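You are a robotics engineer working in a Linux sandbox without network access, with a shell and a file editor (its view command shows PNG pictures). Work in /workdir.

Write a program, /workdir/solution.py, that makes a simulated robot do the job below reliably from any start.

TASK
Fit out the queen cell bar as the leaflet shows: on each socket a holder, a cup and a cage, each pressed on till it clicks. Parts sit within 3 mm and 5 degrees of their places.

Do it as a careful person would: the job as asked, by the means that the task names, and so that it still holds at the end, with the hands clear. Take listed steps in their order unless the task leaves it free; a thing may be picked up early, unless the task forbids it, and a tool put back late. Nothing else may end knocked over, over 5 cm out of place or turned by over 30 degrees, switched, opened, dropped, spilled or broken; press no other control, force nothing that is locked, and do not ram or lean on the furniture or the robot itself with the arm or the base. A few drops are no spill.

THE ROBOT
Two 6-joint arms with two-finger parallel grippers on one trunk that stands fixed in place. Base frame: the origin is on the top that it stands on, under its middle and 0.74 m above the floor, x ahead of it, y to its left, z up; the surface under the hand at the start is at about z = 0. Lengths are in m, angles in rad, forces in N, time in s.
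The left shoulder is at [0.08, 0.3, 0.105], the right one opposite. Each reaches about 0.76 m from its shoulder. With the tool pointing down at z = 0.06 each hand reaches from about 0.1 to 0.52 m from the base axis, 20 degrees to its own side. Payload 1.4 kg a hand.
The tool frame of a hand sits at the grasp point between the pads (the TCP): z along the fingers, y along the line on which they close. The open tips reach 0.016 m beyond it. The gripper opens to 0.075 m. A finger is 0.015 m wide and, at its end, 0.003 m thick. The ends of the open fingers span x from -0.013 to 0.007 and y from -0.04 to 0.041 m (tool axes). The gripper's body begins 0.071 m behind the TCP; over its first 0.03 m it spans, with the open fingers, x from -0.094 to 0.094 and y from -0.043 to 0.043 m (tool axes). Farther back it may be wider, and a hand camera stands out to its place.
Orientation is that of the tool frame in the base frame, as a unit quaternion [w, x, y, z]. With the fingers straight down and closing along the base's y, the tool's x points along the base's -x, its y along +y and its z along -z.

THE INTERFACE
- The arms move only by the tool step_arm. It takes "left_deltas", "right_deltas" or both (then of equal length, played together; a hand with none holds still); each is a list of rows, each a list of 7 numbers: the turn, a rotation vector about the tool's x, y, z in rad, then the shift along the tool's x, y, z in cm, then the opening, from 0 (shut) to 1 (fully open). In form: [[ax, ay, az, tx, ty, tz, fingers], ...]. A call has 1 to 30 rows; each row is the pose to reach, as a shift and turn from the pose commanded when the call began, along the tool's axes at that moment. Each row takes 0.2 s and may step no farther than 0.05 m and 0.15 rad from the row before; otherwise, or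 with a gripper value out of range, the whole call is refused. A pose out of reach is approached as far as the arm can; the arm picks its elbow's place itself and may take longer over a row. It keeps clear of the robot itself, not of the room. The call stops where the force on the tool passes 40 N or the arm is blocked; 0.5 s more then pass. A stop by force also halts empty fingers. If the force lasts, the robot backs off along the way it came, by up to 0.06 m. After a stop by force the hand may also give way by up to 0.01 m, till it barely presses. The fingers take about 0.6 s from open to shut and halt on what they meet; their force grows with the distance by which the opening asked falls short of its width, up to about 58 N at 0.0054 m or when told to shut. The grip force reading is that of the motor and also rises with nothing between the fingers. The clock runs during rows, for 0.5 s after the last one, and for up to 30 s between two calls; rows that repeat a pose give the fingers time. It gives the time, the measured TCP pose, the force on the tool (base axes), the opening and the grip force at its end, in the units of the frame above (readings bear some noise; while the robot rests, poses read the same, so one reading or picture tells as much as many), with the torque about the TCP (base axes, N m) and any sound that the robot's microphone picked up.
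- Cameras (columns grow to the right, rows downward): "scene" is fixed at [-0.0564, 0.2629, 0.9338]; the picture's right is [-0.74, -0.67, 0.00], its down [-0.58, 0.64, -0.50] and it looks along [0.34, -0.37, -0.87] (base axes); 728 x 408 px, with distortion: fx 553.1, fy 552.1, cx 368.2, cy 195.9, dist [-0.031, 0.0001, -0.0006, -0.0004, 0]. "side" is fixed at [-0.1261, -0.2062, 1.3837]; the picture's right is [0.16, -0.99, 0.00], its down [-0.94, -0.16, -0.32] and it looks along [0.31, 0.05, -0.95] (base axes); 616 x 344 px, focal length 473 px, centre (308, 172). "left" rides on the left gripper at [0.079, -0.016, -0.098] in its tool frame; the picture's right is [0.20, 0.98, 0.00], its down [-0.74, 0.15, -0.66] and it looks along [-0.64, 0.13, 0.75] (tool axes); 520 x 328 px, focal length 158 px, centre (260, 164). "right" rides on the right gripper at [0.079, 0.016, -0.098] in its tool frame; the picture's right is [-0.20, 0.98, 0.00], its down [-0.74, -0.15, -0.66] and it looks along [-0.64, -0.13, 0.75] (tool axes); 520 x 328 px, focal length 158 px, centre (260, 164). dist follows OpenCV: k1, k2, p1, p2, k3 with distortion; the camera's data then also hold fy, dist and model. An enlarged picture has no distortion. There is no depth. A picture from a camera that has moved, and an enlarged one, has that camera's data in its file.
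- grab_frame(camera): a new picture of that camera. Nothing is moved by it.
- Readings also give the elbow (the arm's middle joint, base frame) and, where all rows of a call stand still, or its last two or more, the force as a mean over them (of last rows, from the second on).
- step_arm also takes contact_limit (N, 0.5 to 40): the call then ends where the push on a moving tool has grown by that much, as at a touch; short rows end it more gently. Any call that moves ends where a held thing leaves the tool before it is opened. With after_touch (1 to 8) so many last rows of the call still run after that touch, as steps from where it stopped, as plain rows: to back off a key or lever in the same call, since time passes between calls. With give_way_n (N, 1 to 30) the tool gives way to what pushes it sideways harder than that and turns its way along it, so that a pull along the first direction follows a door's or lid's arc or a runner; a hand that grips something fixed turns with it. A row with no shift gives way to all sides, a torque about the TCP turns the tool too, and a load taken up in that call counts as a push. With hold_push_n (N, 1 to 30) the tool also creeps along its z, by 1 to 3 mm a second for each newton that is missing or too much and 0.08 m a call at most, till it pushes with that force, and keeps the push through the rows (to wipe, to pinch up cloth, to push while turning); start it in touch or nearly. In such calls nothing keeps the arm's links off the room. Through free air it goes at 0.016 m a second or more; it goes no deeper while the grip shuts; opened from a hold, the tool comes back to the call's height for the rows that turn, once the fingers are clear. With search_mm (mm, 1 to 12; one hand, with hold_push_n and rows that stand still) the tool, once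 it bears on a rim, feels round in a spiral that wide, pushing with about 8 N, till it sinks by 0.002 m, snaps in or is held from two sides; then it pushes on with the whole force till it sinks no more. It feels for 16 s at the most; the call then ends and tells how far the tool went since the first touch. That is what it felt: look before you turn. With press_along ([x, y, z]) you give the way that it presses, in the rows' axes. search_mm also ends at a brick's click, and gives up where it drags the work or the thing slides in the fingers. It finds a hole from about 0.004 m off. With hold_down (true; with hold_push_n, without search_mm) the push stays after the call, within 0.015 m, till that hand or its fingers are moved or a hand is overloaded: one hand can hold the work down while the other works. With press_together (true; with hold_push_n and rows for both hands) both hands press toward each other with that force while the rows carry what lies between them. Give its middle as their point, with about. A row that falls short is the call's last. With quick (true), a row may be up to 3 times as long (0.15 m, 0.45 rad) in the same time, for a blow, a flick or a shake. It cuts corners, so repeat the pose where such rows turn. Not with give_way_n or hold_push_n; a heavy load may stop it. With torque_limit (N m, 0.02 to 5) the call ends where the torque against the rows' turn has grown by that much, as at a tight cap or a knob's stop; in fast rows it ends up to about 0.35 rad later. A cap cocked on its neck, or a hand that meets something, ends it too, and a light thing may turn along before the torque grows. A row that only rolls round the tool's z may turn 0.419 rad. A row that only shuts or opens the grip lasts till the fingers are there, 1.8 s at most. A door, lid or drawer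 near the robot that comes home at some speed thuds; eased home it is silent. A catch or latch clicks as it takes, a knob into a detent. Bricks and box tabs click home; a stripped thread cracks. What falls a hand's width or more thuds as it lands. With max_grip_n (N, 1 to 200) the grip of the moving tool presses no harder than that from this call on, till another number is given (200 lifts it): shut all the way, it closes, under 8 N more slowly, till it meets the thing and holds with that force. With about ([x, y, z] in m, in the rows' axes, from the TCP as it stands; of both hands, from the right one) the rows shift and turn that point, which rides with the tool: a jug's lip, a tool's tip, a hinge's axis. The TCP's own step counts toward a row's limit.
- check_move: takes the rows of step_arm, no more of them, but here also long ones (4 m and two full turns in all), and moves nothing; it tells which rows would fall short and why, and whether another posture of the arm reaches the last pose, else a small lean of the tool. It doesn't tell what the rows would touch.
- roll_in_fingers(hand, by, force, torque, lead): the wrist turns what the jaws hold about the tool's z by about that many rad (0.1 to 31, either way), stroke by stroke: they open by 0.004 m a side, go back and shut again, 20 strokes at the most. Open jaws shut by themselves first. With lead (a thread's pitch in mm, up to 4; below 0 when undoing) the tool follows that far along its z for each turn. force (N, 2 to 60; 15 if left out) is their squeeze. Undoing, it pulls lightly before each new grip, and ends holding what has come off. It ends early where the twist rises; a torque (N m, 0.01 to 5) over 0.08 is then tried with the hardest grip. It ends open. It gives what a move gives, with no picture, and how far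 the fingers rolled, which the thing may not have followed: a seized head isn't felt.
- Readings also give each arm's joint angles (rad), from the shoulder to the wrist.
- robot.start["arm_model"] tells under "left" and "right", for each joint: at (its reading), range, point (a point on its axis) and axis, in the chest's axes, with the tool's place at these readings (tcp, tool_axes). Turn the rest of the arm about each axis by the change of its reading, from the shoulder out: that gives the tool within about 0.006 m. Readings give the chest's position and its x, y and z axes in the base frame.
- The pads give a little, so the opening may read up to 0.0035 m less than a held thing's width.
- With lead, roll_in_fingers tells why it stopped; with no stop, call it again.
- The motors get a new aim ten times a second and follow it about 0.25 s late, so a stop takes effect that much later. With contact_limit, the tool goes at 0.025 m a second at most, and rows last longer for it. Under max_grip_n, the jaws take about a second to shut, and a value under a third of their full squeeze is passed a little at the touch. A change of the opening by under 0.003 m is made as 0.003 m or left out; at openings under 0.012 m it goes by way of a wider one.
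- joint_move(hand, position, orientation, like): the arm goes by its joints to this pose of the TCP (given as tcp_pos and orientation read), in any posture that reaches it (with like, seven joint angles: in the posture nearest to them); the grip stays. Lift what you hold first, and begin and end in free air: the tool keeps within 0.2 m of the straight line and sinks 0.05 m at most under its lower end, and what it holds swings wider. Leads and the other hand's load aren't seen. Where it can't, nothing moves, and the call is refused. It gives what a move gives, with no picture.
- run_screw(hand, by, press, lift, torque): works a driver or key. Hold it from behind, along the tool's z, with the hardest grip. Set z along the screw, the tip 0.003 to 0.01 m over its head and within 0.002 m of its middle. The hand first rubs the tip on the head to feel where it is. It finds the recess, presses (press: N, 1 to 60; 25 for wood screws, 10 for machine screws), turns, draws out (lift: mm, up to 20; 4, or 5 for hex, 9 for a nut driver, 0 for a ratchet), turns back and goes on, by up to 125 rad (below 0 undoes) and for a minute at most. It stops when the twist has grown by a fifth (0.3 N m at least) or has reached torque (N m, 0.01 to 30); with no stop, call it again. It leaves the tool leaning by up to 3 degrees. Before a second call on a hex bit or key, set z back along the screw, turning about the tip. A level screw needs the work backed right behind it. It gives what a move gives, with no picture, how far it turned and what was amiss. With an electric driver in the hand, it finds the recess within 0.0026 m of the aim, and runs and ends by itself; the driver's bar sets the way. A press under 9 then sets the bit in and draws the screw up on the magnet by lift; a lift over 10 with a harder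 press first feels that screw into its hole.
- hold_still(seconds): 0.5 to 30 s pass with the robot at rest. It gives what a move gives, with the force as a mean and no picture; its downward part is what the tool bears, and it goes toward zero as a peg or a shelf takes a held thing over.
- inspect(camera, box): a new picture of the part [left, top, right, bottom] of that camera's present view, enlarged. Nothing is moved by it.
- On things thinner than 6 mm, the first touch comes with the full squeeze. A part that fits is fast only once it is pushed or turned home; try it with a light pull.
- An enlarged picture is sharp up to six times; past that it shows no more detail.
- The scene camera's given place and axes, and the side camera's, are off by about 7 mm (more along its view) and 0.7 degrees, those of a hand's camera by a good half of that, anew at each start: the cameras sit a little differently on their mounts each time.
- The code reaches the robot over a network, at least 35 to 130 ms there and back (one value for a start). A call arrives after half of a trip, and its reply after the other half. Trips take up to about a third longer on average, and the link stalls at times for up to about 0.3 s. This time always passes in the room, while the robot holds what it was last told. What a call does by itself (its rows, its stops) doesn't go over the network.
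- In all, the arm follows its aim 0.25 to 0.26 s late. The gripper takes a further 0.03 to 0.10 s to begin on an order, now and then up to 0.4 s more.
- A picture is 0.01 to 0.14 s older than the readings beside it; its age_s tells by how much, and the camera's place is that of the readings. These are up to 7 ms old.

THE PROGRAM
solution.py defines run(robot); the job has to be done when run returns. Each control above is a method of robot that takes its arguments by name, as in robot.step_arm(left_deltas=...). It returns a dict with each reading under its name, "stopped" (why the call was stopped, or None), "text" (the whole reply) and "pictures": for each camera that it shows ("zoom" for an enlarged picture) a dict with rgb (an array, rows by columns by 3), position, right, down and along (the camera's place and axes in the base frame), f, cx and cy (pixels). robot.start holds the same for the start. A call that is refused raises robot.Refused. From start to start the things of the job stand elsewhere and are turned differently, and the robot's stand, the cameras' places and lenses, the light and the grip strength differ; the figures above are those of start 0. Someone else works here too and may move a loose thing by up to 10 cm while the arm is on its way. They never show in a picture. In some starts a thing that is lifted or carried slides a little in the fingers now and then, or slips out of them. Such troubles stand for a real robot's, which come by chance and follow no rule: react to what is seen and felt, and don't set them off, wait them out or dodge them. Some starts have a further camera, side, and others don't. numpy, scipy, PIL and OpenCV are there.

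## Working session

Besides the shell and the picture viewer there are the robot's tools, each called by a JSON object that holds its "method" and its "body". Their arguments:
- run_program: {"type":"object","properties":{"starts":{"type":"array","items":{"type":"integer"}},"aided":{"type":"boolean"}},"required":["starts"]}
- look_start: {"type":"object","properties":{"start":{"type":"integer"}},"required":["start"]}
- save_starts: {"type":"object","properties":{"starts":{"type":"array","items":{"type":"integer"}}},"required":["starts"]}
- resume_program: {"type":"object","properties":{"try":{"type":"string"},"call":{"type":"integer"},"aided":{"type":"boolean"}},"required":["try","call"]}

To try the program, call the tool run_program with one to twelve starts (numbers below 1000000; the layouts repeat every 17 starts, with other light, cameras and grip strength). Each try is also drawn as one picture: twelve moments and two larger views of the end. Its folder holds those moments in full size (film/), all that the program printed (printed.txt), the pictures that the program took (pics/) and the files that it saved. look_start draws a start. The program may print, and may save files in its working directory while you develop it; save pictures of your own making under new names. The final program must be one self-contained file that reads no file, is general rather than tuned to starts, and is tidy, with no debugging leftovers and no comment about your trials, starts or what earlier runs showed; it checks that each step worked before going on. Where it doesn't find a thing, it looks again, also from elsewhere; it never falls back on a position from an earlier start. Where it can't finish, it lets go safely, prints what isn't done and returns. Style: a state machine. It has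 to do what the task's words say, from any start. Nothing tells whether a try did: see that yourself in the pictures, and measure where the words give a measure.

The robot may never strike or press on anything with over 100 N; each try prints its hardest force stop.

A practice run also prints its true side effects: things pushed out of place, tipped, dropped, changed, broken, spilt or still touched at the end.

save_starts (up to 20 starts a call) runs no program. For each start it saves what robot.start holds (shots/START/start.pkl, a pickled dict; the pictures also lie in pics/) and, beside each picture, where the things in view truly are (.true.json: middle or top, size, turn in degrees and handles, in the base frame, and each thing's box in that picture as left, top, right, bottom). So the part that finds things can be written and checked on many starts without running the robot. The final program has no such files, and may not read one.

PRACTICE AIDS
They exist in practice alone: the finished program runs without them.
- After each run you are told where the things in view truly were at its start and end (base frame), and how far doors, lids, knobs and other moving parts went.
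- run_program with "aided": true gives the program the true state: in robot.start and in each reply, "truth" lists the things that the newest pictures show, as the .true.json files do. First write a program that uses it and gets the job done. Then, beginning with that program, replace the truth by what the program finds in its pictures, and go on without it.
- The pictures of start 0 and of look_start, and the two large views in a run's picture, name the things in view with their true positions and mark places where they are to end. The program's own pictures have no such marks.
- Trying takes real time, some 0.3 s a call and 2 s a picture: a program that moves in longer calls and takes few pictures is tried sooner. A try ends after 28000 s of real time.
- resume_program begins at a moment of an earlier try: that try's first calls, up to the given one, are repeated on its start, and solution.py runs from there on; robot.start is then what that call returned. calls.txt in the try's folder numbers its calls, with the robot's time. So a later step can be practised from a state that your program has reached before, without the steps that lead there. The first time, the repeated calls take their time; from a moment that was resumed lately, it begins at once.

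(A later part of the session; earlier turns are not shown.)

```bash
cd /workdir; cat src/h_job.py
```

```text
# ---------------------------------------------------------------- the job

# Where a hand looks from: degrees inward, radius, height, tilt, lean and roll.
LOOKOUTS = np.array([(0, 0.22, 0.16, 0, 0, 0), (0, 0.31, 0.13, -0.05, -0.3, 0.4), (30, 0.32, 0.13, 0, 0.25, -0.5),
                     (55, 0.33, 0.14, 0, -0.2, 0.3), (65, 0.19, 0.13, -0.15, 0, -0.4), (30, 0.2, 0.12, 0.35, 0, 0.6),
                     (30, 0.22, 0.1, -0.1, 0.35, 0), (-35, 0.3, 0.15, 0, 0, -0.3), (-60, 0.19, 0.13, -0.2, 0, 0.3)])


class Job:
    """The state machine: each state is a method that returns the next one.

    survey -> choose -> approach -> grasp -> carry -> set_down -> choose ...
                                                   -> align -> press -> release -> choose ...
    A part that is missing leads to search, a move that is cut short to recover.
    """

    MOST_VISITS = {"survey": 3, "search": 12, "choose": 140, "grasp": 80, "carry": 140, "recover": 25}

    def __init__(self, robot):
        self.arms = [Arm(robot, side) for side in ("right", "left")]
        self.room, self.arm = Room(self.arms), self.arms[0]
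        self.bar = self.free = None
        self.part = None           # the loose part that is to be taken
        self.seen = None           # that part, as the hand's camera last saw it
        self.held = None           # the part in the fingers, in the tool's frame
        self.stance = None         # the pose that the tool is heading for
        self.site = None           # the socket's place and the bar's axes, as the hand's camera last saw them
        self.shunned = []          # postures in which something has failed
        self.searched = False      # whether the table was searched since a part last went missing
        self.misses = 0            # presses of the held part that didn't click
        self.visits = Counter()

    def work(self):
        state = self.survey
        while state:
            name = state.__name__
            self.visits[name] += 1
            if self.visits[name] > self.MOST_VISITS.get(name, np.inf):
                state = self.finish
            dev_state(self, state)  # DEV
            try:
                state = state()
            except Interrupted:
                state = None if state == self.finish else self.recover
        for kind, needed in zip(KINDS, range(1, 4)):
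            if (self.room.filled < needed).any():
                print(f"Not done: no {kind.name} on sockets {(np.flatnonzero(self.room.filled < needed) + 1).tolist()}.")

    # ------------------------------------------------------------ helpers

    def planner(self, kind):
        return Planner(self.room, kind, self.shunned)

    def shun(self):
        self.shunned.append((self.stance.arm, self.stance.hover()))

    def travel(self, goal):
        """Take the arm that is out to a posture; False if there is no clear way."""
        route = self.room.route(self.arm, goal, hand_spheres(self.arm.chain, self.arm.gap, self.held))
        if route:
            self.arm.go(*route)
        return bool(route)

    def park(self):
        if not self.travel(self.arm.home):
            self.arm.rise(0.06)
            return self.travel(self.arm.home)
        return True

    def bring_out(self, arm):
        """Make this the arm that is out; the other one waits at home."""
        if arm is not self.arm and self.park():
            self.arm = arm
        return arm is self.arm

    def follow(self, reach, ground=None):
        """Measure the part that is to be taken anew; the table's height is known if it was touched."""
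        seen, kind = self.seen, self.seen.kind
        view = self.arm.close_view(seen.ends, kind.radius + reach + 0.002)
        _, centre, axes = best_match(view, kind, [(seen.centre, frame_of(seen.axis))], [reach, reach, 0.002])
        slope = 0.004 if is_standing(seen.axis) or kind is not CAGE else 0.03
        expected = seen.centre if ground is None else np.r_[seen.centre[:2], ground + kind.lowest(seen.axis)]
        fit = Fit([view], kind, centre, axes, belief([0.01, 0.01, 0.002 if ground is None else 0.0003],
                                                     [slope, slope, 0.1]), expected=expected)
        dev_fit(self, "follow", view, fit)  # DEV
        self.seen = Part(kind, fit.centre, fit.axis, seen.evidence)
        return fit.support > 0.45

    def still_held(self):
        """Whether the fingers are on the part; one that they have lost is looked for."""
        if self.held and self.arm.gap < 1.4 * self.held.kind.radius:
            self.held, self.searched = None, False
        return bool(self.held)

    def measure_held(self, reach=0.002, blockers=()):
        """See where the held part lies in the fingers; gives the fit."""
        p, R = self.arm.pose()
        part, kind = self.held.in_room(p, R), self.held.kind
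        view = self.arm.close_view(part.ends, kind.radius + 0.006)
        for span, turns in ((reach, (0, -0.08, 0.08)), (0.012, np.arange(-0.6, 0.61, 0.1))):
            poses = [(part.centre, frame_of(rot(R[:, 1] * turn) @ part.axis)) for turn in turns]
            _, centre, axes = best_match(view, kind, poses, [span, 0.001, span], blockers, R)
            frame = np.column_stack([np.cross(R[:, 1], part.axis), R[:, 1], part.axis])
            loose = 1 if span == reach else 4
            fit = Fit([view], kind, centre, axes, belief(loose * np.array([0.001, 0.001, 0.003]), [0.02, 0.05, 0.02], frame),
                      blockers, expected=part.centre)
            dev_fit(self, "held", view, fit)  # DEV
            if fit.support > 0.55:
                self.held = Part(kind, fit.centre, fit.axis, part.evidence).in_tool(view.tcp, view.tool)
                break
        return fit

    def measure_site(self, reach, views=()):
        """See where the socket is; False if the bar doesn't show there."""
        (place, axes), shape = self.site, Bar(self.stance.socket)
        view = self.arm.close_view(place + np.outer([-0.075, 0.075], axes[:, 0]), 0.02)
        shift = place - self.room.sockets[self.stance.socket]
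        blockers = [Part(part.kind, part.centre + shift, UP) for part in self.room.fitted()]
        blockers += [self.held.in_room(view.tcp, view.tool)] if self.held else []
        _, centre, _ = best_match(view, shape, [(place, axes)], reach, blockers)
        fit = Fit([view, *views], shape, centre, axes, belief(0.006, 0.015), blockers)
        dev_fit(self, "site", view, fit, blockers)  # DEV
        if fit.support > 0.6:
            self.site = (fit.centre, fit.axes)
        return fit.support > 0.6

    def seat(self, kind):
        """Where the foot of a part is when it is home on the socket."""
        return self.site[0] + UP * (kind.seat - kind.length / 2 - Bar.TOP)

    def let_go(self, gap, rise):
        self.arm.command(self.arm.q)
        self.held = None
        self.arm.fingers(gap)
        self.arm.rise(rise)

    # ------------------------------------------------------------ states

    def survey(self):
        """Look the table over with both hands, calibrate them on what they see, and chart the room."""
        views, chains = [], [arm.chain for arm in self.arms]
        for arm in self.arms:
            arm.go(arm.home)
            fingers = []
            for gap in (Arm.FULL_GAP, 0.025):
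                arm.fingers(gap)
                fingers.append(arm.view_of(arm.picture(190, 110, 140)))
            arm.fingers(0.0)
            wide = []
            for lookout in LOOKOUTS[:None if arm.side == "right" else -2]:
                arm.go(arm.posture(*lookout + (self.visits["survey"] > 1) * RANDOM.normal(0, [5, 0, 0, 0.1, 0.1, 0.2])))
                wide.append(arm.wide_view())
            arm.go(arm.home)
            arm.white[:] = white_of([view.pixels for view in wide])
            support = find_mount(arm.chain, fingers)
            trace("mount", arm.side, support, arm.chain.mount_shift * 1e3)  # DEV
            views += wide
        dev_save("survey", self, views)  # DEV
        rough_calibration(chains, views)
        mosaic = Mosaic(views)
        bar = mosaic.bar()
        if bar is None:
            return self.survey
        self.room.loose = [part for kind in KINDS for part in mosaic.parts(kind, bar)]
        fine_calibration(chains, mosaic, bar, self.room.loose)
        mosaic = Mosaic(views)
        self.bar, self.free = mosaic.bar() or bar, mosaic.free
        self.room.chart(self.free, self.bar)
        dev_survey(self)  # DEV
        return self.choose

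    def search(self):
        """Look the table over again, from new places that are clear."""
        views = []
        for arm in sorted(self.arms, key=lambda arm: arm is not self.arm):
            if not self.bring_out(arm):
                continue
            arm.fingers(0.0)
            for lookout in LOOKOUTS:
                varied = lookout + RANDOM.normal(0, [9, 0.025, 0.015, 0.12, 0.12, 0.35], (30, 6))
                goals = np.array([arm.posture(*row) for row in varied])
                goals = goals[arm.chain.slack(goals) > 0.05]
                goals = goals[self.room.clearances(arm, goals, hand_spheres(arm.chain, 0.0)).min(0) > 0.03]
                if len(goals) and self.travel(goals[0]):
                    views.append(arm.wide_view())
        if views:
            mosaic = Mosaic(views)
            found = [part for kind in KINDS[self.room.filled.min():]
                     for part in mosaic.parts(kind, self.bar, self.room.fitted())]
            self.room.loose = found + [
                part for part in self.room.loose if mosaic.free[Plan.cell(part.centre)] < 0.5
                and all(np.linalg.norm(part.centre - other.centre) > 0.015 for other in found if other.kind is part.kind)]
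            self.free = np.maximum(self.free, mosaic.free)
            self.room.chart(self.free, self.bar)
        self.searched = True
        dev_survey(self)  # DEV
        return self.choose

    def choose(self):
        """Pick the next part: first all holders, then all cups, then all cages."""
        stage = self.room.filled.min()
        if stage == len(KINDS):
            return self.finish
        known = Counter(part.kind for part in self.room.loose)
        if not self.searched and any(known[kind] < (self.room.filled <= k).sum() for k, kind in enumerate(KINDS)):
            return self.search
        choice = self.planner(KINDS[stage]).pick(self.arm)
        if choice is None:
            return self.search
        self.part, self.stance = choice
        dev_plan(self, self.part)  # DEV
        return self.approach

    def approach(self):
        """Go over the part, and see that it lies as it did."""
        part, kind = self.part, self.part.kind
        if self.bring_out(self.stance.arm):
            self.arm.fingers(self.stance.gap)
        if self.arm is not self.stance.arm or not self.travel(self.stance.hover()):
            trace("  no route")  # DEV
            self.shun()
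            return self.choose
        view = self.arm.close_view(part.ends, kind.radius + 0.02)
        seen = recognise([view], kind, part.centre, 0.016)
        dev_seen(self, view, part, seen)  # DEV
        if seen is None:
            self.room.loose.remove(part)
            self.searched = False
            self.shun()
            return self.choose
        evidence = seen.evidence + min(part.evidence, 0.5) * seen.axis @ part.axis
        seen.axis, seen.evidence = (seen.axis, evidence) if evidence >= 0 else (-seen.axis, -evidence)
        if np.linalg.norm(seen.centre - part.centre) > 0.009 or angle_between(seen.axis, part.axis) > 0.25:
            part.centre, part.axis = np.r_[seen.centre[:2], kind.lowest(seen.axis)], seen.axis
            part.evidence = seen.evidence
            return self.choose
        self.seen = seen
        return self.grasp

    def grasp(self):
        """Go down on the part by sight, shut the fingers on it and lift it."""
        arm, part, kind, stance = self.arm, self.part, self.part.kind, self.stance
        grip = part.in_tool(stance.p, stance.R).centre
        standing = is_standing(part.axis)
        if standing:
            self.seen.axis = UP * np.sign(self.seen.axis[2])

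        def move(height, sideways, upward):
            R = stance.R if standing else turn_onto(part.axis, self.seen.axis) @ stance.R
            arm.place(grip, self.seen.centre + UP * height, R, sideways, upward, rounds=4)

        move(0.022, 0.0015, 0.002)
        found, ground = self.follow(0.004), None
        if found and kind is CUP:
            spheres = hand_spheres(arm.chain, arm.gap)
            lowest = spheres[np.argmin(spheres[:, :3] @ stance.R[2] - spheres[:, 3])]
            move(0.004 - (kind.tips[0] if standing else 0.0), 0.0015, 0.0015)
            if arm.touch(lowest[:3], 0.009):
                ground = arm.locate(lowest[:3])[2] - lowest[3]
                found = self.follow(0.003, ground)
        elif found:
            move(0.0, 0.001, 0.001)
            found = self.follow(0.003)
        if found:
            move(0.0, 0.001, 0.001)
            found = self.follow(0.002, ground)
        if found:
            arm.fingers(0.0, kind.squeeze)
            found = min(abs(arm.gap + 0.0008 - width) for width in (2 * kind.radius, kind.length)) < 0.002
        trace("  grip", found, arm.gap, "want", grip * 1e3, "seen", self.seen.in_tool(*arm.pose()).centre * 1e3)  # DEV
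        if not found:
            self.let_go(stance.gap, stance.rise)
            self.shun()
            return self.choose
        self.held, self.misses = self.seen.in_tool(*arm.pose()), 0
        self.held.centre[1] = 0.0
        if abs(self.held.axis[1]) < 0.7:
            self.held.axis = unit(self.held.axis * [1, 0, 1])
        self.room.loose.remove(part)
        arm.rise(stance.rise)
        if not self.still_held():
            return self.choose
        self.measure_held(0.003)
        return self.carry

    def carry(self):
        """Take the held part over a socket, or over the spot where it is to be set down."""
        before = self.held
        stance = self.planner(before.kind).put(self.arm, before, self.misses < 4)
        if stance.cost == np.inf:
            return self.finish
        self.stance = stance
        dev_plan(self, before)  # DEV
        if not self.travel(stance.hover()):
            trace("  no route")  # DEV
            self.shun()
            return self.carry
        if not self.still_held():
            return self.choose
        self.measure_held()
        if np.linalg.norm(self.held.centre - before.centre) > 0.004 or angle_between(self.held.axis, before.axis) > 0.08:
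            return self.carry
        return self.set_down if stance.socket is None else self.align

    def set_down(self):
        """Put the held part on the table, to take it anew."""
        arm, stance, kind = self.arm, self.stance, self.held.kind
        part = self.held.in_room(stance.p, stance.R)
        low = self.held.centre - stance.R[2] * kind.lowest(part.axis)
        spot = stance.p + stance.R @ low
        arm.place(low, spot + UP * 0.022, stance.R, 0.003, 0.003)
        arm.place(low, spot + UP * 0.005, stance.R, 0.003, 0.0015)
        arm.touch(low, 0.014)
        part = self.held.in_room(*arm.pose())
        part.axis = UP * np.sign(part.axis[2]) if is_standing(part.axis) else unit(part.axis * [1, 1, 0])
        part.centre[2] = kind.lowest(part.axis)
        self.room.loose.append(part)
        self.let_go(stance.gap, stance.rise)
        return self.choose

    def align(self):
        """Bring the held part's foot just over its seat, by sight of both."""
        arm, kind = self.arm, self.held.kind
        self.site = (self.room.sockets[self.stance.socket], self.room.bar_axes)
        if not self.measure_site(0.012):
            self.shun()
            return self.carry
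        low = kind.entry + 0.003
        for height in (low + 0.009, low, low, low, low):
            R = turn_onto(self.stance.R @ self.held.axis, UP) @ self.stance.R
            arm.place(self.held.ends[0], self.seat(kind) + UP * height, R, 0.0005 if height == low else 0.001,
                      0.0012, 0.015, rounds=5)
            if not self.still_held():
                return self.choose
            fit = self.measure_held()
            self.measure_site(0.003, fit.views)
            miss = arm.locate(self.held.ends[0]) - self.seat(kind)
            dev_miss(self, "align", miss)  # DEV
            if height == low and np.hypot(*miss[:2]) < 0.0006:
                break
        return self.press

    def press(self):
        """Press the held part down, harder and harder, till it clicks."""
        arm, kind = self.arm, self.held.kind
        foot, clicks, line = self.held.ends[0], arm.clicks, self.seat(kind)
        R = arm.pose()[1]
        arm.touch(foot, kind.entry + 0.004)
        dev_look(self, "touched")  # DEV
        for force in (10, 15, 20, 25, 30):
            arm.push(foot, line, R, force)
            trace("  push", force, (arm.locate(foot) - line) * 1e3, arm.force, arm.clicks - clicks)  # DEV
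            if arm.clicks > clicks:
                dev_look(self, "clicked")  # DEV
                return self.release
        dev_look(self, "stuck")  # DEV
        self.misses += 1
        arm.command(arm.q)
        arm.rise(self.stance.rise - 0.005)
        if not self.still_held():
            return self.choose
        self.measure_held(0.004)
        return self.carry

    def release(self):
        """Let go of the part that has clicked, and see that it sits on its socket."""
        kind, socket = self.held.kind, self.stance.socket
        self.let_go(self.stance.gap, self.stance.rise + 0.005)
        self.room.filled[socket] += 1
        self.measure_site(0.003)
        part = Part(kind, self.seat(kind) + UP * kind.length / 2, UP)
        view = self.arm.close_view(part.ends, kind.radius + 0.006)
        fit = Fit([view], kind, part.centre, frame_of(UP), belief(0.002, 0.03))
        dev_fit(self, "seated", view, fit)  # DEV
        dev_miss(self, "seated", fit.centre - part.centre, kind)  # DEV
        return self.choose

    def recover(self):
        """Take the push off after a move that was cut short, and get clear."""
        if self.bar is None:
            return self.survey
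        self.arm.command(self.arm.q)
        was_held = self.held
        if self.stance and bool(was_held) == self.still_held():
            self.shun()
        if was_held and not self.held or self.arm.gap < 0.03 and not self.held and self.stance:
            self.arm.fingers(self.stance.gap)
        self.arm.rise(0.025)
        return self.carry if self.held else self.choose

    def finish(self):
        """Put down what is still held, and take the hands clear."""
        if self.still_held():
            self.stance = self.planner(self.held.kind).put(self.arm, self.held, may_insert=False)
            if self.stance.cost < np.inf and self.travel(self.stance.hover()):
                self.set_down()
            else:
                self.arm.touch(self.held.centre, 0.15)
                self.let_go(2 * self.held.kind.radius + 0.012, HOVER)
        if self.bar is not None:
            self.park()
        return None


def run(robot):
    Job(robot).work()
```

```bash
cd /workdir; cat dev/pics.py; cat dev/brief.sh; ls runs/012_start7 | head -30; grep -n "^\[" runs/012_start7/log.txt | awk '{print $1}' | cut -d: -f2 | sort | uniq -c; grep -n "clicked\|seated" runs/012_start7/log.txt | cut -c1-220
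```

```text
from common import *
def load_pic(run,n):
    d=pickle.load(open(f'{run}/dbg/{n:04d}.pkl','rb'));px=cv2.imread(f'{run}/dbg/{n:04d}.png')[:,:,::-1].copy()
    if run not in CH:
        f=sorted(glob.glob(run+'/ck/*.pkl'))[0];st=pickle.load(open(f,'rb'))[1];CH[run]={}
        for a in st['arms']:
            c=object.__new__(Chain);c.__dict__.update(a['chain']);CH[run][a['side']]=c
    v=d['view'];view=View(dict(rgb=px,f=v['f'],cx=v['centre'][0]+.5,cy=v['centre'][1]+.5),v['white'],CH[run][v['side']],v['q'],v['lag'],v['gap'])
    d['shape']=Bar(d['shape']) if isinstance(d['shape'],int) else KN.get(d['shape'],STUD)
    d['blockers']=[Part(KN.get(b[0],STUD),*b[1:]) for b in d['blockers']]
    return view,d
CH={}
def R_(r):
    a,b=r.split('_');return '/workdir/runs/%03d_start%s'%(int(a),b)
if __name__=='__main__':
    ims=[];run=None;raw='-r' in sys.argv;cols=3
    for a in sys.argv[1:]:
        if a=='-r': continue
        if a[0]=='c': cols=int(a[1:]);continue
        if '_' in a: run=R_(a);continue
        v,d=load_pic(run,int(a))
        im=bgr(v) if raw else draw(v,[(d['shape'],d['centre'],d['axes'],d['blockers'])])
        cv2.putText(im,'%s %s'%(a,d['tag']),(5,15),0,.5,(0,255,255),1);ims.append(im)
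    mont(ims,'/workdir/v/a.png',cols,1)
#!/bin/bash
# brief.sh log from to : compact view
sed -n "${2:-1},${3:-99999}p" $1 | grep -v '^  site\|^\[approach\|^\[choose\|^\[grasp\|^\[carry\|^    ' | sed 's/ cpu .*//; s/  */ /g; s/\[ /[/g; s/ \]/]/g' | cut -c1-${4:-170}
calls.txt
ck
dbg
film
film.png
log.txt
pics
printed.txt
solution.py
survey120.pkl
    100 [align]
     69 [approach]
    140 [carry]
     77 [choose]
      1 [finish]
     49 [grasp]
    100 [press]
      6 [recover]
     13 [release]
      8 [search]
     33 [set_down]
      1 [survey]
51:  >clicked holder miss [ 1.03  0.2  -0.96] centre [ 0.9   0.16 -0.96] tilt 0.7 cam [-1.  0.] TRUE [-1. -0.  0.] tilt 1
54:  seated #17 sup 0.76 n 180 [238.08 279.61  35.65] tool [ 1.54 -0.08 45.41] gamma 1.1 side -0.1 gap 35.2 TRUE-est [-1.44 -1.11 -0.65] tilt 0
55:  >seated holder miss [ 0.06 -0.04  0.4 ]  cam [-1.  0.] TRUE [-0. -0.  0.] tilt 0
88:  >clicked holder miss [ 1.67  0.25 -1.35] centre [ 1.06  0.24 -1.37] tilt 4.1 cam [-1. -0.] TRUE [-1.  0.  0.] tilt 4
91:  seated #35 sup 0.77 n 182 [237.07 222.51  35.89] tool [ 0.51 -0.18 45.49] gamma 3.6 side -0.0 gap 35.5 TRUE-est [-1.43 -0.01  0.11] tilt 3
92:  >seated holder miss [ 0.12 -0.05  0.31]  cam [-1.   -0.01] TRUE [-1.  0.  1.] tilt 3
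125:  >clicked holder miss [ 1.44  0.16 -1.22] centre [ 0.98  0.18 -1.23] tilt 3.0 cam [-1.  0.] TRUE [-1. -1.  0.] tilt 2
128:  seated #53 sup 0.79 n 179 [235.79 165.72  35.63] tool [ 0.68 -0.17 45.88] gamma 2.6 side 0.0 gap 35.2 TRUE-est [ 0.84  0.79 -0.63] tilt 2
129:  >seated holder miss [ 0.29 -0.07 -0.03]  cam [-1.  0.] TRUE [-0.  0.  0.] tilt 2
162:  >clicked holder miss [ 1.21  0.2  -1.6 ] centre [ 1.25  0.07 -1.6 ] tilt 0.8 cam [-1.  0.] TRUE [-0. -1.  0.] tilt 0
165:  seated #71 sup 0.74 n 179 [235.7  110.22  35.78] tool [ 0.51  0.04 45.56] gamma 2.4 side 0.4 gap 35.5 TRUE-est [ 0.94 -0.71 -0.78] tilt 0
166:  >seated holder miss [ 0.32 -0.08  0.02]  cam [-1.  0.] TRUE [-0. -1.  0.] tilt 0
207:  >clicked holder miss [ 1.15  0.06 -1.27] centre [ 1.09  0.   -1.27] tilt 0.1 cam [-1.   -0.01] TRUE [-0. -0.  0.] tilt 0
210:  seated #91 sup 0.78 n 179 [234.01  52.86  35.43] tool [-0.64  0.23 44.06] gamma 1.2 side -0.7 gap 35.5 TRUE-est [ 2.63  1.65 -0.43] tilt 0
211:  >seated holder miss [ 0.19 -0.08  0.17]  cam [-1.   -0.01] TRUE [-0. -0.  0.] tilt 0
418:  >clicked cup miss [ 4.1  -0.84  3.65] centre [ 1.   -0.84  2.95] tilt 25.3 cam [-1.    0.01] TRUE [-0. -1.  0.] tilt 1
421:  seated #151 sup 0.71 n 86 [233.1   52.99  47.67] tool [ 2.21 -0.47 51.01] gamma 0.4 side 1.2 gap 24.1 TRUE-est [ 3.54  1.51 -2.67] tilt 0
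422:  >seated cup miss [-0.36 -0.28  2.13]  cam [-1.    0.01] TRUE [-0. -0.  0.] tilt 0
505:  >clicked cup miss [-0.3  -0.04  3.02] centre [ 0.98 -0.11  2.91] tilt 8.8 cam [ 1. -0.] TRUE [-1. -0.  0.] tilt 3
508:  seated #183 sup 0.57 n 86 [234.91 110.84  48.17] tool [ 1.4  -0.62 49.96] gamma 2.2 side 0.1 gap 24.1 TRUE-est [ 1.73 -0.34 -3.17] tilt 0
509:  >seated cup miss [ 0.58 -0.22  1.4 ]  cam [ 1. -0.] TRUE [-0. -0.  0.] tilt 0
628:  >clicked cup miss [-0.76 -0.26  2.06] centre [-0.75 -0.24  2.06] tilt 0.5 cam [-1.    0.01] TRUE [-0. -0.  0.] tilt 0
631:  seated #219 sup 0.69 n 86 [237.04 278.32  47.94] tool [ 2.46  0.02 50.36] gamma 1.2 side -0.5 gap 24.1 TRUE-est [-0.4   0.19 -2.94] tilt 0
632:  >seated cup miss [-0.48 -0.12  2.58]  cam [-1.    0.01] TRUE [-0. -0.  0.] tilt 0
702:  >clicked cup miss [ 0.51 -0.1  -0.41] centre [ 0.52 -0.07 -0.41] tilt 0.5 cam [-1. -0.] TRUE [-1.  0.  0.] tilt 2
705:  seated #251 sup 0.67 n 86 [236.55 222.7   47.72] tool [ 1.31  0.17 50.21] gamma -0.9 side -0.4 gap 24.1 TRUE-est [ 0.09 -0.2  -2.72] tilt 0
706:  >seated cup miss [-0.32 -0.18  1.96]  cam [-1. -0.] TRUE [-0.  0.  0.] tilt 0
774:  >clicked cup miss [ 0.72  0.16 -0.56] centre [ 0.84  0.15 -0.56] tilt 0.8 cam [-1. -0.] TRUE [-1.  0.  0.] tilt 3
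777:  seated #283 sup 0.67 n 86 [235.78 166.1   47.61] tool [ 2.58  1.39 50.37] gamma -2.6 side -1.8 gap 24.1 TRUE-est [ 0.85  0.41 -2.61] tilt 0
778:  >seated cup miss [-0.43 -0.17  2.1 ]  cam [-1.   -0.01] TRUE [-0.  0.  0.] tilt 0
3621:  >clicked cage miss [ 0.07 -0.12  0.99] centre [ 0.29 -0.13  0.99] tilt 0.7 cam [-0.99 -0.01] TRUE [-1.  -0.   0.2] tilt 2
3624:  seated #1608 sup 0.97 n 114 [238.33 279.86  72.04] tool [ 5.62  0.15 60.09] gamma -8.7 side -0.1 gap 35.2 TRUE-est [-1.7  -1.35 -1.04] tilt 0
3625:  >seated cage miss [ 0.73 -0.11  1.13]  cam [-0.99 -0.02] TRUE [-0.  -0.   0.2] tilt 0
3701:  >clicked cage miss [ 0.37 -0.15  0.29] centre [-0.97 -0.98  0.25] tilt 2.2 cam [-1.   -0.01] TRUE [-3.  -1.   0.2] tilt 4
3704:  seated #1642 sup 0.93 n 115 [234.75 109.16  72.57] tool [ 1.23 -0.81 59.59] gamma -5.1 side 1.6 gap 35.2 TRUE-est [ 1.89  1.35 -1.57] tilt 0
3705:  >seated cage miss [0.79 0.   0.72]  cam [-1.   -0.01] TRUE [-0.  -0.   0.2] tilt 0
3815:  >clicked cage miss [ 0.44 -0.17  0.35] centre [ 0.23 -0.12  0.35] tilt 0.6 cam [-1.   -0.01] TRUE [-2.  -1.   0.2] tilt 2
3818:  seated #1694 sup 0.93 n 114 [238.06 223.26  71.65] tool [ 3.46 -0.05 52.15] gamma -6.5 side -0.1 gap 34.8 TRUE-est [-1.42 -0.76 -0.65] tilt 0
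3819:  >seated cage miss [ 1.25 -0.1   0.24]  cam [-1.   -0.01] TRUE [-0.   0.   0.2] tilt 0
```

```bash
cd /workdir; grep -n "PLAN cage.* s[0-4]$\|>stuck\|>clicked cage" runs/012_start7/log.txt | sed 's/  */ /g' | cut -c1-150 | awk 'NR%6==1 || NR%6==2' | head -80
```

```text
805: PLAN cage [-0.79 0.15 32.27] [-0.02 -0.01 -1. ] r p[238. 56. 103.] b0 t1 l0 g35 c0.7 s4
833: >stuck cage miss [-2.98 -0.7 -6.11] centre [-1.38 -0.25 -6.15] tilt 3.0 cam [ 1. -0.01] TRUE [-0. -1. -0.8] tilt 0
901: PLAN cage [ 0.43 0.13 25.19] [-0.07 -0.01 -1. ] r p[235. 55. 96.] b180 t4 l0 g35 c0.7 s4
929: >stuck cage miss [-2.11 -2.76 -8.68] centre [-1.45 -2.25 -8.69] tilt 2.2 cam [-1. 0.] TRUE [-1. -0. -0.8] tilt 1
1015: PLAN cage [ 0.6 0.1 25.43] [-0.06 -0. -1. ] r p[237. 56. 96.] b0 t3 l0 g35 c0.7 s4
1046: >stuck cage miss [-0.78 -0.17 -1.58] centre [-0.73 0.46 -1.59] tilt 1.3 cam [1. 0.] TRUE [-1. -0. 0.2] tilt 0
1132: PLAN cage [ 1.2 0.05 25.54] [-0.07 -0.01 -1. ] r p[237. 56. 96.] b0 t4 l0 g35 c0.7 s4
1157: >stuck cage miss [0.09 0.03 0.31] centre [0.24 0.61 0.3 ] tilt 1.7 cam [ 1. -0.] TRUE [-1. -0. -0.8] tilt 0
1237: PLAN cage [ 0.18 0.26 31.49] [-0.03 -0.01 -1. ] r p[237. 56. 102.] b0 t2 l0 g35 c0.7 s4
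1268: >stuck cage miss [-2.85 0.53 -6.06] centre [-0.41 0.78 -6.15] tilt 2.2 cam [1. 0.] TRUE [-0. -0. -0.8] tilt 0
1324: PLAN cage [-0.01 0.03 26.06] [-0.03 -0.01 -1. ] r p[237. 56. 97.] b0 t2 l0 g35 c0.6 s4
1352: >stuck cage miss [-0.26 -0.17 -1.25] centre [-0.58 0.6 -1.26] tilt 2.5 cam [1. 0.01] TRUE [-0. -0. -0.8] tilt 0
1438: PLAN cage [ 1.48 -0.1 26.07] [-0.06 -0. -1. ] r p[236. 55. 97.] b0 t3 l0 g35 c0.7 s4
1469: PLAN cage [ 1.74 0.09 25.84] [-0.05 -0. -1. ] r p[237. 55. 97.] b180 t3 l0 g35 c0.8 s4
1559: >stuck cage miss [-2.18 -2.65 -5.87] centre [-0.2 -2.54 -5.93] tilt 3.6 cam [-0.96 0.25] TRUE [-3. 1. 0.2] tilt 4
1562: PLAN cage [ 0.02 0.37 32.11] [-0.06 -0.02 -1. ] r p[234. 55. 103.] b180 t4 l0 g35 c0.9 s4
1646: >stuck cage miss [-3.32 -2.24 -7.24] centre [-0.94 -1.98 -7.33] tilt 4.5 cam [-1. -0.02] TRUE [-2. -0. -0.8] tilt 1
1664: PLAN cage [ 0.21 0.04 30.88] [-0.03 0. -1. ] r p[235. 56. 102.] b165 t2 l0 g35 c1.1 s4
1748: >stuck cage miss [-0.75 -3.13 -9.13] centre [ 0.29 -2.38 -9.15] tilt 2.7 cam [-0.96 -0.26] TRUE [-2. -0. 0.2] tilt 2
1751: PLAN cage [-0.33 0.12 20.53] [-0.14 -0.01 -0.99] r p[233. 55. 91.] b195 t8 l0 g35 c1.2 s4
1844: >stuck cage miss [ 1.05 -0.91 -2.98] centre [ 0.31 1.54 -3.08] tilt 4.2 cam [-0.71 0.71] TRUE [-1. 1. -0.8] tilt 1
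1847: PLAN cage [ 0.81 0.49 30.31] [ 0.06 0.03 -1. ] r p[238. 53. 101.] b135 t-3 l0 g35 c0.9 s4
1922: >stuck cage miss [ 0.01 -0.25 -0.82] centre [ 0.48 0.27 -0.83] tilt 0.7 cam [ 0.87 -0.5 ] TRUE [-0. -0. -0.8] tilt 1
1940: PLAN cage [-0.3 -0.01 32.17] [-0.03 0. -1. ] r p[235. 56. 103.] b135 t2 l0 g35 c1.2 s4
2030: >stuck cage miss [ 0.08 -0.43 0.55] centre [0.9 0.18 0.54] tilt 0.1 cam [ 0.87 -0.5 ] TRUE [-1. -0. 0.2] tilt 0
2033: PLAN cage [-0.16 0.13 32.16] [-0.04 -0. -1. ] r p[237. 55. 103.] b330 t2 l0 g35 c1.2 s4
2138: >stuck cage miss [ -1.59 -4.23 -10.26] centre [ -1.13 -4.17 -10.26] tilt 1.4 cam [-0.7 0.71] TRUE [-2. 1. 0.2] tilt 1
2141: PLAN cage [-0.05 0.24 27.35] [-0.06 0.01 -1. ] r p[235. 55. 98.] b195 t3 l0 g35 c1.0 s4
2243: >stuck cage miss [ -0.66 -3.88 -10.45] centre [ -0.18 -3.74 -10.45] tilt 1.8 cam [-0.71 0.7 ] TRUE [-1. -0. 0.2] tilt 1
2246: PLAN cage [-1.41 -0.05 32.25] [-0.08 -0.02 -1. ] r p[232. 55. 103.] b195 t5 l0 g35 c1.1 s4
2324: >stuck cage miss [-0.43 -0.21 0.94] centre [0.52 0.1 0.92] tilt 2.1 cam [-0.96 -0.26] TRUE [-1. -0. 0.2] tilt 2
2342: PLAN cage [ 0.19 0.11 31.25] [-0.03 -0. -1. ] r p[236. 56. 102.] b135 t2 l0 g35 c1.2 s4
2423: >stuck cage miss [-1.56 -2.58 -8.96] centre [-0.12 -1.95 -9. ] tilt 3.3 cam [-0.96 -0.27] TRUE [-2. -0. 0.2] tilt 1
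2426: PLAN cage [-0.22 0.03 25.83] [-0.05 -0.01 -1. ] r p[237. 55. 97.] b330 t3 l0 g35 c1.0 s4
2522: >stuck cage miss [-0.51 -0.21 -1.21] centre [ 0.18 0.3 -1.22] tilt 2.0 cam [ 0.87 -0.49] TRUE [-1. -0. 0.2] tilt 0
2525: PLAN cage [ 0.6 0.24 31.46] [-0.03 -0.01 -1. ] r p[236. 56. 102.] b135 t2 l0 g35 c1.2 s4
2633: >stuck cage miss [ 0.26 0.35 -0.81] centre [ 0.77 0.79 -0.82] tilt 1.3 cam [-0.7 0.71] TRUE [-1. 1. 0.2] tilt 1
2636: PLAN cage [-0.28 0.12 32.73] [-0.06 -0.01 -1. ] r p[234. 55. 103.] b195 t4 l0 g35 c1.1 s4
2717: >stuck cage miss [-2.23 -2.52 -3.77] centre [-1.2 -2.23 -3.78] tilt 2.5 cam [-0.96 -0.27] TRUE [-1. -0. 0.2] tilt 1
2735: PLAN cage [ 0.36 0.14 32.93] [-0.04 -0.01 -1. ] r p[237. 55. 104.] b330 t2 l0 g35 c1.2 s4
2825: >stuck cage miss [-0.41 -2.35 -7.81] centre [ 1.5 -2.15 -7.87] tilt 3.7 cam [-0.96 -0.27] TRUE [-2. -0. 0.2] tilt 2
2828: PLAN cage [ 0.66 0.08 25.44] [-0.03 -0. -1. ] r p[236. 56. 96.] b135 t2 l0 g35 c1.0 s4
2931: PLAN cage [ 1.07 0.13 28.15] [ 0.05 -0. -1. ] r p[234. 56. 99.] b345 t-3 l0 g35 c0.9 s4
2956: >stuck cage miss [0.19 0.17 0. ] centre [ 0.39 0.67 -0. ] tilt 1.2 cam [ 0.97 -0.25] TRUE [-0. -1. 0.2] tilt 1
3036: PLAN cage [ 1.06 0.28 31.06] [-0.02 0. -1. ] r p[236. 56. 102.] b330 t1 l0 g35 c1.2 s4
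3067: >stuck cage miss [ 0.03 -0.28 0.1 ] centre [0.58 0.23 0.09] tilt 0.6 cam [ 0.87 -0.49] TRUE [-1. -0. -0.8] tilt 0
3123: PLAN cage [ 0.39 0.13 30.98] [-0.03 -0.01 -1. ] r p[237. 55. 102.] b330 t2 l0 g35 c1.2 s4
3154: >stuck cage miss [-0.06 -0.24 -0.05] centre [ 0.48 0.42 -0.06] tilt 0.5 cam [ 0.86 -0.5 ] TRUE [-1. -0. 0.2] tilt 0
3231: PLAN cage [ 0.11 0.15 30.59] [-0.03 -0.01 -1. ] r p[237. 55. 101.] b330 t1 l0 g35 c1.2 s4
3253: >stuck cage miss [-0.7 -1.29 5.05] centre [-0.34 -0.39 5.03] tilt 1.2 cam [ 0.87 -0.5 ] TRUE [-1. -1. 5.2] tilt 0
3331: >stuck cage miss [ 1.05 -0.11 -0.77] centre [ 1.54 -0.64 -0.78] tilt 0.4 cam [-1. -0.01] TRUE [-0. 0. 0.2] tilt 1
3334: PLAN cage [ 1.48 -0.02 26.1 ] [-0.01 0. -1. ] l p[238. 168. 97.] b180 t1 l0 g35 c0.0 s2
3421: >stuck cage miss [ 0.29 -0.17 -1.03] centre [ 0.97 -0.41 -1.04] tilt 0.9 cam [-1. 0.] TRUE [-2. 1. -0.8] tilt 1
3439: PLAN cage [ 0.8 0.02 31.24] [-0.03 -0. -1. ] l p[237. 168. 102.] b180 t2 l0 g35 c0.1 s2
3520: >stuck cage miss [-1.02 3.16 -5.57] centre [-0.28 2.55 -5.59] tilt 1.7 cam [-0.99 0. ] TRUE [-1. -0. -0.8] tilt 1
3523: PLAN cage [ 3.53 0.02 25.12] [-0.19 -0. -0.98] l p[235. 56. 96.] b180 t11 l0 g35 c1.4 s4
3621: >clicked cage miss [ 0.07 -0.12 0.99] centre [ 0.29 -0.13 0.99] tilt 0.7 cam [-0.99 -0.01] TRUE [-1. -0. 0.2] tilt 2
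3656: PLAN cage [ 1.09 -0.14 31.97] [-0.03 0.01 -1. ] l p[237. 168. 103.] b180 t2 l0 g35 c0.1 s2
3764: >stuck cage miss [ 5.25 0.13 -7.84] centre [ 1.05 -0.54 -8.12] tilt 7.9 cam [-1. 0.] TRUE [-0. -1. 0.2] tilt 1
3767: PLAN cage [ 1.27 -0.13 20.1 ] [-0.04 -0.01 -1. ] l p[237. 168. 91.] b180 t2 l0 g35 c0.2 s2
```

```bash
cd /workdir; dev/brief.sh runs/012_start7/log.txt 3570 3830 190 | grep -v "follow\|held #"
```

```text
 >align cage miss [-1.33 -0.27 19.46] centre [1.51 0.3 19.33] tilt 5.2 cam [-1. -0.] TRUE [-2. -1. 16.2] tilt 3
 >align cage miss [1.38 -0.61 8.68] centre [0.07 -0.86 8.65] tilt 2.3 cam [-0.99 0.01] TRUE [-2. -1. 6.2] tilt 8
 >align cage miss [-2.9 -0.07 10.24] centre [-0.81 0.89 10.16] tilt 4.1 cam [-0.99 0.01] TRUE [-4. 0. 6.2] tilt 6
 >align cage miss [-0.61 -0.38 5.68] centre [-2.31 -0.67 5.63] tilt 2.9 cam [-0.99 0.] TRUE [-4. -1. 3.2] tilt 9
 >align cage miss [-1.41 -0.15 9.5] centre [0.03 0.1 9.47] tilt 2.6 cam [-0.99 -0.] TRUE [-2. 0. 5.2] tilt 6
[press] call 9404 t 7722
 touch [0. -2.52 -4.29 -4.64 -4.58] [1.6, -2.6, 9.9]
 >touched cage miss [-2.75 -0.98 5.7] centre [0.29 0.17 5.54] tilt 5.9 cam [-0.99 -0.] TRUE [-3. -1. 1.2] tilt 6
 push 10 [-2.27 0.57 4.52] [0.5, -0.3, 12.3] 0
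 push 15 [-2.36 0.63 4.11] [-1.7, -0.2, 16.5] 0
 push 20 [1.33 -0.54 3.11] [0.7, 0.0, 19.9] 0
 push 25 [-0.25 1.7 -4.36] [1.7, -2.1, 22.3] 0
 push 30 [-0.25 1.05 -6.66] [2.1, -1.5, 33.2] 0
 >stuck cage miss [-3.89 0.79 -2.75] centre [0.51 0.43 -3.05] tilt 7.8 cam [-1. -0.] TRUE [-0. -1. 0.2] tilt 2
 PLAN cage [1.04 0.04 26.44] [-0.14 0.01 -0.99] l p[235. 280. 97.] b180 t8 l0 g35 c0.9 s0
[align] call 9439 t 7752
 >align cage miss [0.81 0.22 16.23] centre [0.83 0.32 16.23] tilt 0.4 cam [-0.99 0.] TRUE [-0. -0. 15.2] tilt 2
 >align cage miss [0.1 -0.31 7.02] centre [0.25 -0.23 7.02] tilt 0.6 cam [-0.99 -0.01] TRUE [-1. -0. 6.2] tilt 1
[press] call 9452 t 7760
 touch [0. -2.11 -4.61 -5.11 -5.37] [3.2, -0.3, 9.9]
 >touched cage miss [0.31 -0.34 2.18] centre [0.32 -0.31 2.18] tilt 0.4 cam [-0.99 -0.01] TRUE [-1. -1. 1.2] tilt 2
 push 10 [0.53 0.35 1.65] [0.7, -0.7, 11.7] 0
 push 15 [0.42 0.54 1.07] [-1.2, -0.9, 15.9] 0
 * joint_move heard: snap None
 push 20 [-0.39 0.57 -0.33] [2.6, 0.2, 21.9] 1
 >clicked cage miss [0.07 -0.12 0.99] centre [0.29 -0.13 0.99] tilt 0.7 cam [-0.99 -0.01] TRUE [-1. -0. 0.2] tilt 2
[release] call 9472 t 7777
 seated #1608 sup 0.97 n 114 [238.33 279.86 72.04] tool [5.62 0.15 60.09] gamma -8.7 side -0.1 gap 35.2 TRUE-est [-1.7 -1.35 -1.04] tilt 0
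 >seated cage miss [0.73 -0.11 1.13] cam [-0.99 -0.02] TRUE [-0. -0. 0.2] tilt 0
 PLAN cage [135.21 -149.98 13.63] [-0.82 0.56 0.04] l p[148. -157. 22.] b146 t43 l-10 g35 c2.5 sNone
 seen #1609 [132.95 -150.21 13.21] moved [-2.26 -0.23 -0.42] turned 178 ev 0.42 was 0.46 face [-1. 32.07 0.18] TRUE-est [4.69 -0.29 -1.21] tilt 90
 grip True 0.0215 want [16.92 -0. -3.85] seen [19.07 1.54 -3.63]
 PLAN cage [18.06 -0.04 -4.15] [0.7 0.01 -0.72] l p[128. 111. 22.] b345 t-44 l0 g35 c4.0 sNone
REFUSED joint_move it found no way there; nothing moved
[recover] call 9526 t 7829
 PLAN cage [18.06 -0.04 -4.15] [0.7 0.01 -0.72] l p[334. 258. 22.] b270 t-44 l0 g35 c4.1 sNone
[set_down] call 9539 t 7842
 touch [0. -0.89 -0.89 -0.76] [0.0, -0.1, 10.9]
 PLAN cage [334.28 247.95 33.] [0. 0. 1.] l p[335. 248. 64.] b165 t-0 l0 g35 c0.0 sNone
 seen #1615 [331.3 246.61 32.57] moved [-2.98 -1.33 -0.43] turned 1 ev 0.40 was 0.04 face [1. 34.53 0.08] TRUE-est [-1.66 0.89 0.43] tilt 0
 grip True 0.0218 want [0.5 -0. 31.5] seen [0.56 1.18 31.18]
 PLAN cage [1.09 -0.14 31.97] [-0.03 0.01 -1.] l p[237. 168. 103.] b180 t2 l0 g35 c0.1 s2
[align] call 9588 t 7887
 >align cage miss [1.45 -0.24 16.15] centre [1.26 -0.06 16.15] tilt 0.3 cam [-1. 0.] TRUE [-0. 0. 16.2] tilt 1
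 >align cage miss [0.42 0.22 8.1] centre [0.48 0.42 8.1] tilt 0.4 cam [-1. -0.] TRUE [-1. 0. 8.2] tilt 1
[press] call 9605 t 7900
 touch [0. -3.59 -5.99 -8.5 -8.93 -8.4] [3.5, -2.4, 8.4]
 >touched cage miss [0.42 0.19 -0.62] centre [0.48 0.44 -0.62] tilt 0.4 cam [-1. -0.] TRUE [-1. 0. 0.2] tilt 1
 push 10 [0.95 1.02 -1.18] [-0.2, 0.8, 13.3] 0
 push 15 [0.95 1.02 -1.18] [-0.2, -0.6, 19.0] 0
 push 20 [1.34 1.32 -2.72] [0.4, -0.8, 21.3] 0
 push 25 [0.82 1.64 -8.2] [1.1, -0.7, 23.2] 0
 push 30 [-0.97 2.2 -10.82] [2.1, -0.9, 31.7] 0
 >stuck cage miss [0.72 -0.02 -1.23] centre [1.74 -0.46 -1.25] tilt 1.2 cam [-1. -0.] TRUE [-1. 0. 0.2] tilt 1
 PLAN cage [0.94 -0.03 26.08] [-0.04 0. -1.] l p[236. 112. 97.] b180 t2 l0 g35 c0.0 s3
[align] call 9642 t 7931
 >align cage miss [0.03 0.66 16.3] centre [-0.64 0.35 16.3] tilt 1.2 cam [-0.99 0.] TRUE [-3. -0. 15.2] tilt 5
 >align cage miss [0.25 -0.14 6.74] centre [-0.97 -0.9 6.71] tilt 2.4 cam [-1. -0.01] TRUE [-3. -1. 6.2] tilt 4
[press] call 9655 t 7940
 touch [0. -3.55 -5.05 -5.32] [1.6, -2.7, 8.8]
 >touched cage miss [0.75 -0.11 1.4] centre [-0.51 -0.77 1.37] tilt 2.5 cam [-1. -0.01] TRUE [-2. -1. 1.2] tilt 4
 push 10 [-0.21 -0.65 0.89] [1.2, -1.2, 12.5] 0
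 * joint_move heard: snap None
 push 15 [-0.24 -0. -0.11] [0.1, 0.3, 17.3] 1
 >clicked cage miss [0.37 -0.15 0.29] centre [-0.97 -0.98 0.25] tilt 2.2 cam [-1. -0.01] TRUE [-3. -1. 0.2] tilt 4
[release] call 9671 t 7952
 seated #1642 sup 0.93 n 115 [234.75 109.16 72.57] tool [1.23 -0.81 59.59] gamma -5.1 side 1.6 gap 35.2 TRUE-est [1.89 1.35 -1.57] tilt 0
 >seated cage miss [0.79 0. 0.72] cam [-1. -0.01] TRUE [-0. -0. 0.2] tilt 0
 PLAN cage [358.41 165.84 10.32] [0.12 -0.99 -0.01] l p[358. 173. 20.] b97 t-0 l0 g35 c0.2 sNone
 seen #1643 [360.45 165.44 10.7] moved [2.04 -0.4 0.38] turned 178 ev 0.07 was 0.03 face [1. 9.1 0.12] TRUE-est [-1.81 1.07 1.3] tilt 90
 PLAN cage [360.45 165.44 12.3] [-0.11 0.99 -0.03] l p[359. 180. 22.] b96 t44 l0 g35 c0.8 sNone
 seen #1644 [361.06 166.35 9.37] moved [0.61 0.91 -2.93] turned 1 ev 0.50 was 0.04 face [1. 33.18 0.06] TRUE-est [-2.42 0.16 2.63] tilt 90
 grip True 0.0215 want [-4.24 -0. 17.41] seen [-3.86 0.98 17.16]
 PLAN cage [-4.54 -0.19 16.98] [0.74 0. -0.67] l p[334. 229. 48.] b270 t-48 l0 g35 c3.4 sNone
[set_down] call 9723 t 8000
 touch [0. -2.32 -4.96 -6.28 -6.37] [0.8, 0.2, 4.6]
 PLAN cage [335.21 219.75 33.] [0. 0. 1.] l p[336. 219. 64.] b150 t-0 l0 g35 c0.0 sNone
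 seen #1650 [333.3 217.84 32.61] moved [-1.91 -1.91 -0.39] turned 1 ev 0.50 was 0.54 face [1. 34.48 0.07] TRUE-est [-1.66 0.66 0.39] tilt 0
 grip True 0.0218 want [0.5 -0. 31.5] seen [0.34 -0.53 31.27]
 PLAN cage [0.56 -0.25 30.8] [-0.02 0.01 -1.] l p[237. 168. 102.] b180 t1 l0 g35 c0.1 s2
[align] call 9776 t 8050
 >align cage miss [-1. -0.32 17.69] centre [-0.99 -0.21 17.69] tilt 0.3 cam [-1. 0.] TRUE [-3. -1. 18.2] tilt 1
 >align cage miss [1.08 -1.35 8.38] centre [0.93 -1.03 8.37] tilt 0.7 cam [-1. -0.] TRUE [-1. -2. 8.2] tilt 2
 >align cage miss [0.53 -0.31 8.29] centre [0.49 -0.06 8.29] tilt 0.5 cam [-1. 0.01] TRUE [-1. -1. 8.2] tilt 2
 >align cage miss [0.14 0.01 7.62] centre [0.17 0.22 7.62] tilt 0.4 cam [-1. 0.01] TRUE [-2. 0. 8.2] tilt 1
[press] call 9803 t 8069
 touch [0. -2.73 -2.73 -3.29] [3.4, -2.0, 8.5]
 >touched cage miss [-1.41 1. 4.91] centre [-1.42 1.24 4.91] tilt 0.3 cam [-1. 0.01] TRUE [-3. 1. 5.2] tilt 1
 push 10 [-0.24 0.89 4.27] [0.5, -1.8, 10.3] 0
 push 15 [-2.38 2.2 3.29] [1.8, -1.4, 15.8] 0
 push 20 [-5.14 0.96 -1.71] [0.2, -0.1, 18.9] 0
 push 25 [-5.93 1.91 -3.78] [1.8, -2.1, 28.1] 0
 push 30 [4.46 0.22 -15.32] [-0.7, -0.5, 24.9] 0
 >stuck cage miss [5.25 0.13 -7.84] centre [1.05 -0.54 -8.12] tilt 7.9 cam [-1. 0.] TRUE [-0. -1. 0.2] tilt 1
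 PLAN cage [1.27 -0.13 20.1] [-0.04 -0.01 -1.] l p[237. 168. 91.] b180 t2 l0 g35 c0.2 s2
[align] call 9835 t 8095
 >align cage miss [0.68 2.13 17.42] centre [0.66 2.09 17.42] tilt 0.2 cam [-1. -0.] TRUE [-1. 2. 18.2] tilt 2
 >align cage miss [-0.48 0.09 6.97] centre [-0.52 0.07 6.97] tilt 0.1 cam [-1. 0.] TRUE [-2. 0. 7.2] tilt 2
[press] call 9846 t 8102
 touch [0. -2.69 -5.28 -6.76 -6.96] [2.4, -1.3, 9.6]
 >touched cage miss [0.33 -0.22 -0.13] centre [0.25 -0.16 -0.13] tilt 0.1 cam [-1. 0.] TRUE [-2. -1. 0.2] tilt 2
 push 10 [0.32 0.61 -0.44] [0.3, -0.1, 12.3] 0
 push 15 [0.31 0.86 -0.88] [-0.3, 0.3, 18.5] 0
 push 20 [0.18 1.22 -1.11] [1.7, 0.1, 22.8] 0
 push 25 [-2.14 2.47 -4.47] [1.6, -1.4, 26.3] 0
 push 30 [-0.34 1.98 -4.93] [1.7, -1.1, 32.4] 0
 >stuck cage miss [0.66 -0.45 -0.75] centre [1.83 -0.77 -0.78] tilt 1.5 cam [-1. -0.] TRUE [-1. -1. -0.8] tilt 1
 PLAN cage [1.23 0.04 18.32] [-0.09 0. -1.] l p[237. 224. 89.] b180 t5 l0 g35 c0.5 s1
[align] call 9881 t 8132
 >align cage miss [-0.27 -0.01 17.12] centre [-0.18 0.02 17.12] tilt 0.3 cam [-1. -0.] TRUE [-2. -1. 17.2] tilt 1
 >align cage miss [-0.69 0.05 7.87] centre [-0.56 0.05 7.87] tilt 0.3 cam [-1. -0.01] TRUE [-2. 0. 8.2] tilt 1
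 >align cage miss [0.33 -0.39 9.83] centre [-0.03 -0.26 9.82] tilt 0.9 cam [-1. -0.01] TRUE [-2. -1. 9.2] tilt 2
[press] call 9900 t 8144
 touch [0. -3.99 -6.33 -8.08 -8.1] [0.4, -0.9, 7.3]
 >touched cage miss [0.47 -0.23 1.21] centre [0.34 -0.08 1.21] tilt 0.7 cam [-1. -0.] TRUE [-2. -1. 1.2] tilt 2
 push 10 [0.15 0.24 1.12] [-1.4, -0.9, 12.9] 0
 * joint_move heard: snap None
 push 15 [-0.07 0.33 -0.23] [2.1, -2.3, 18.7] 1
 >clicked cage miss [0.44 -0.17 0.35] centre [0.23 -0.12 0.35] tilt 0.6 cam [-1. -0.01] TRUE [-2. -1. 0.2] tilt 2
[release] call 9918 t 8159
 seated #1694 sup 0.93 n 114 [238.06 223.26 71.65] tool [3.46 -0.05 52.15] gamma -6.5 side -0.1 gap 34.8 TRUE-est [-1.42 -0.76 -0.65] tilt 0
 >seated cage miss [1.25 -0.1 0.24] cam [-1. -0.01] TRUE [-0. 0. 0.2] tilt 0
 PLAN cage [399.63 -224.3 9.44] [0.93 0.33 0.16] r p[393. -227. 18.] b199 t-0 l0 g35 c0.7 sNone
 seen #1695 [398.06 -225.27 9.87] moved [-1.57 -0.97 0.43] turned 9 ev 1.00 was 1.65 face [-1. 9.45 0.36] TRUE-est [1.58 -0.22 2.13] tilt 90
 grip True 0.0218 want [-7.4 -0. 8.26] seen [-7.66 -0.27 8.29]
[finish] call 9957 t 8194
```

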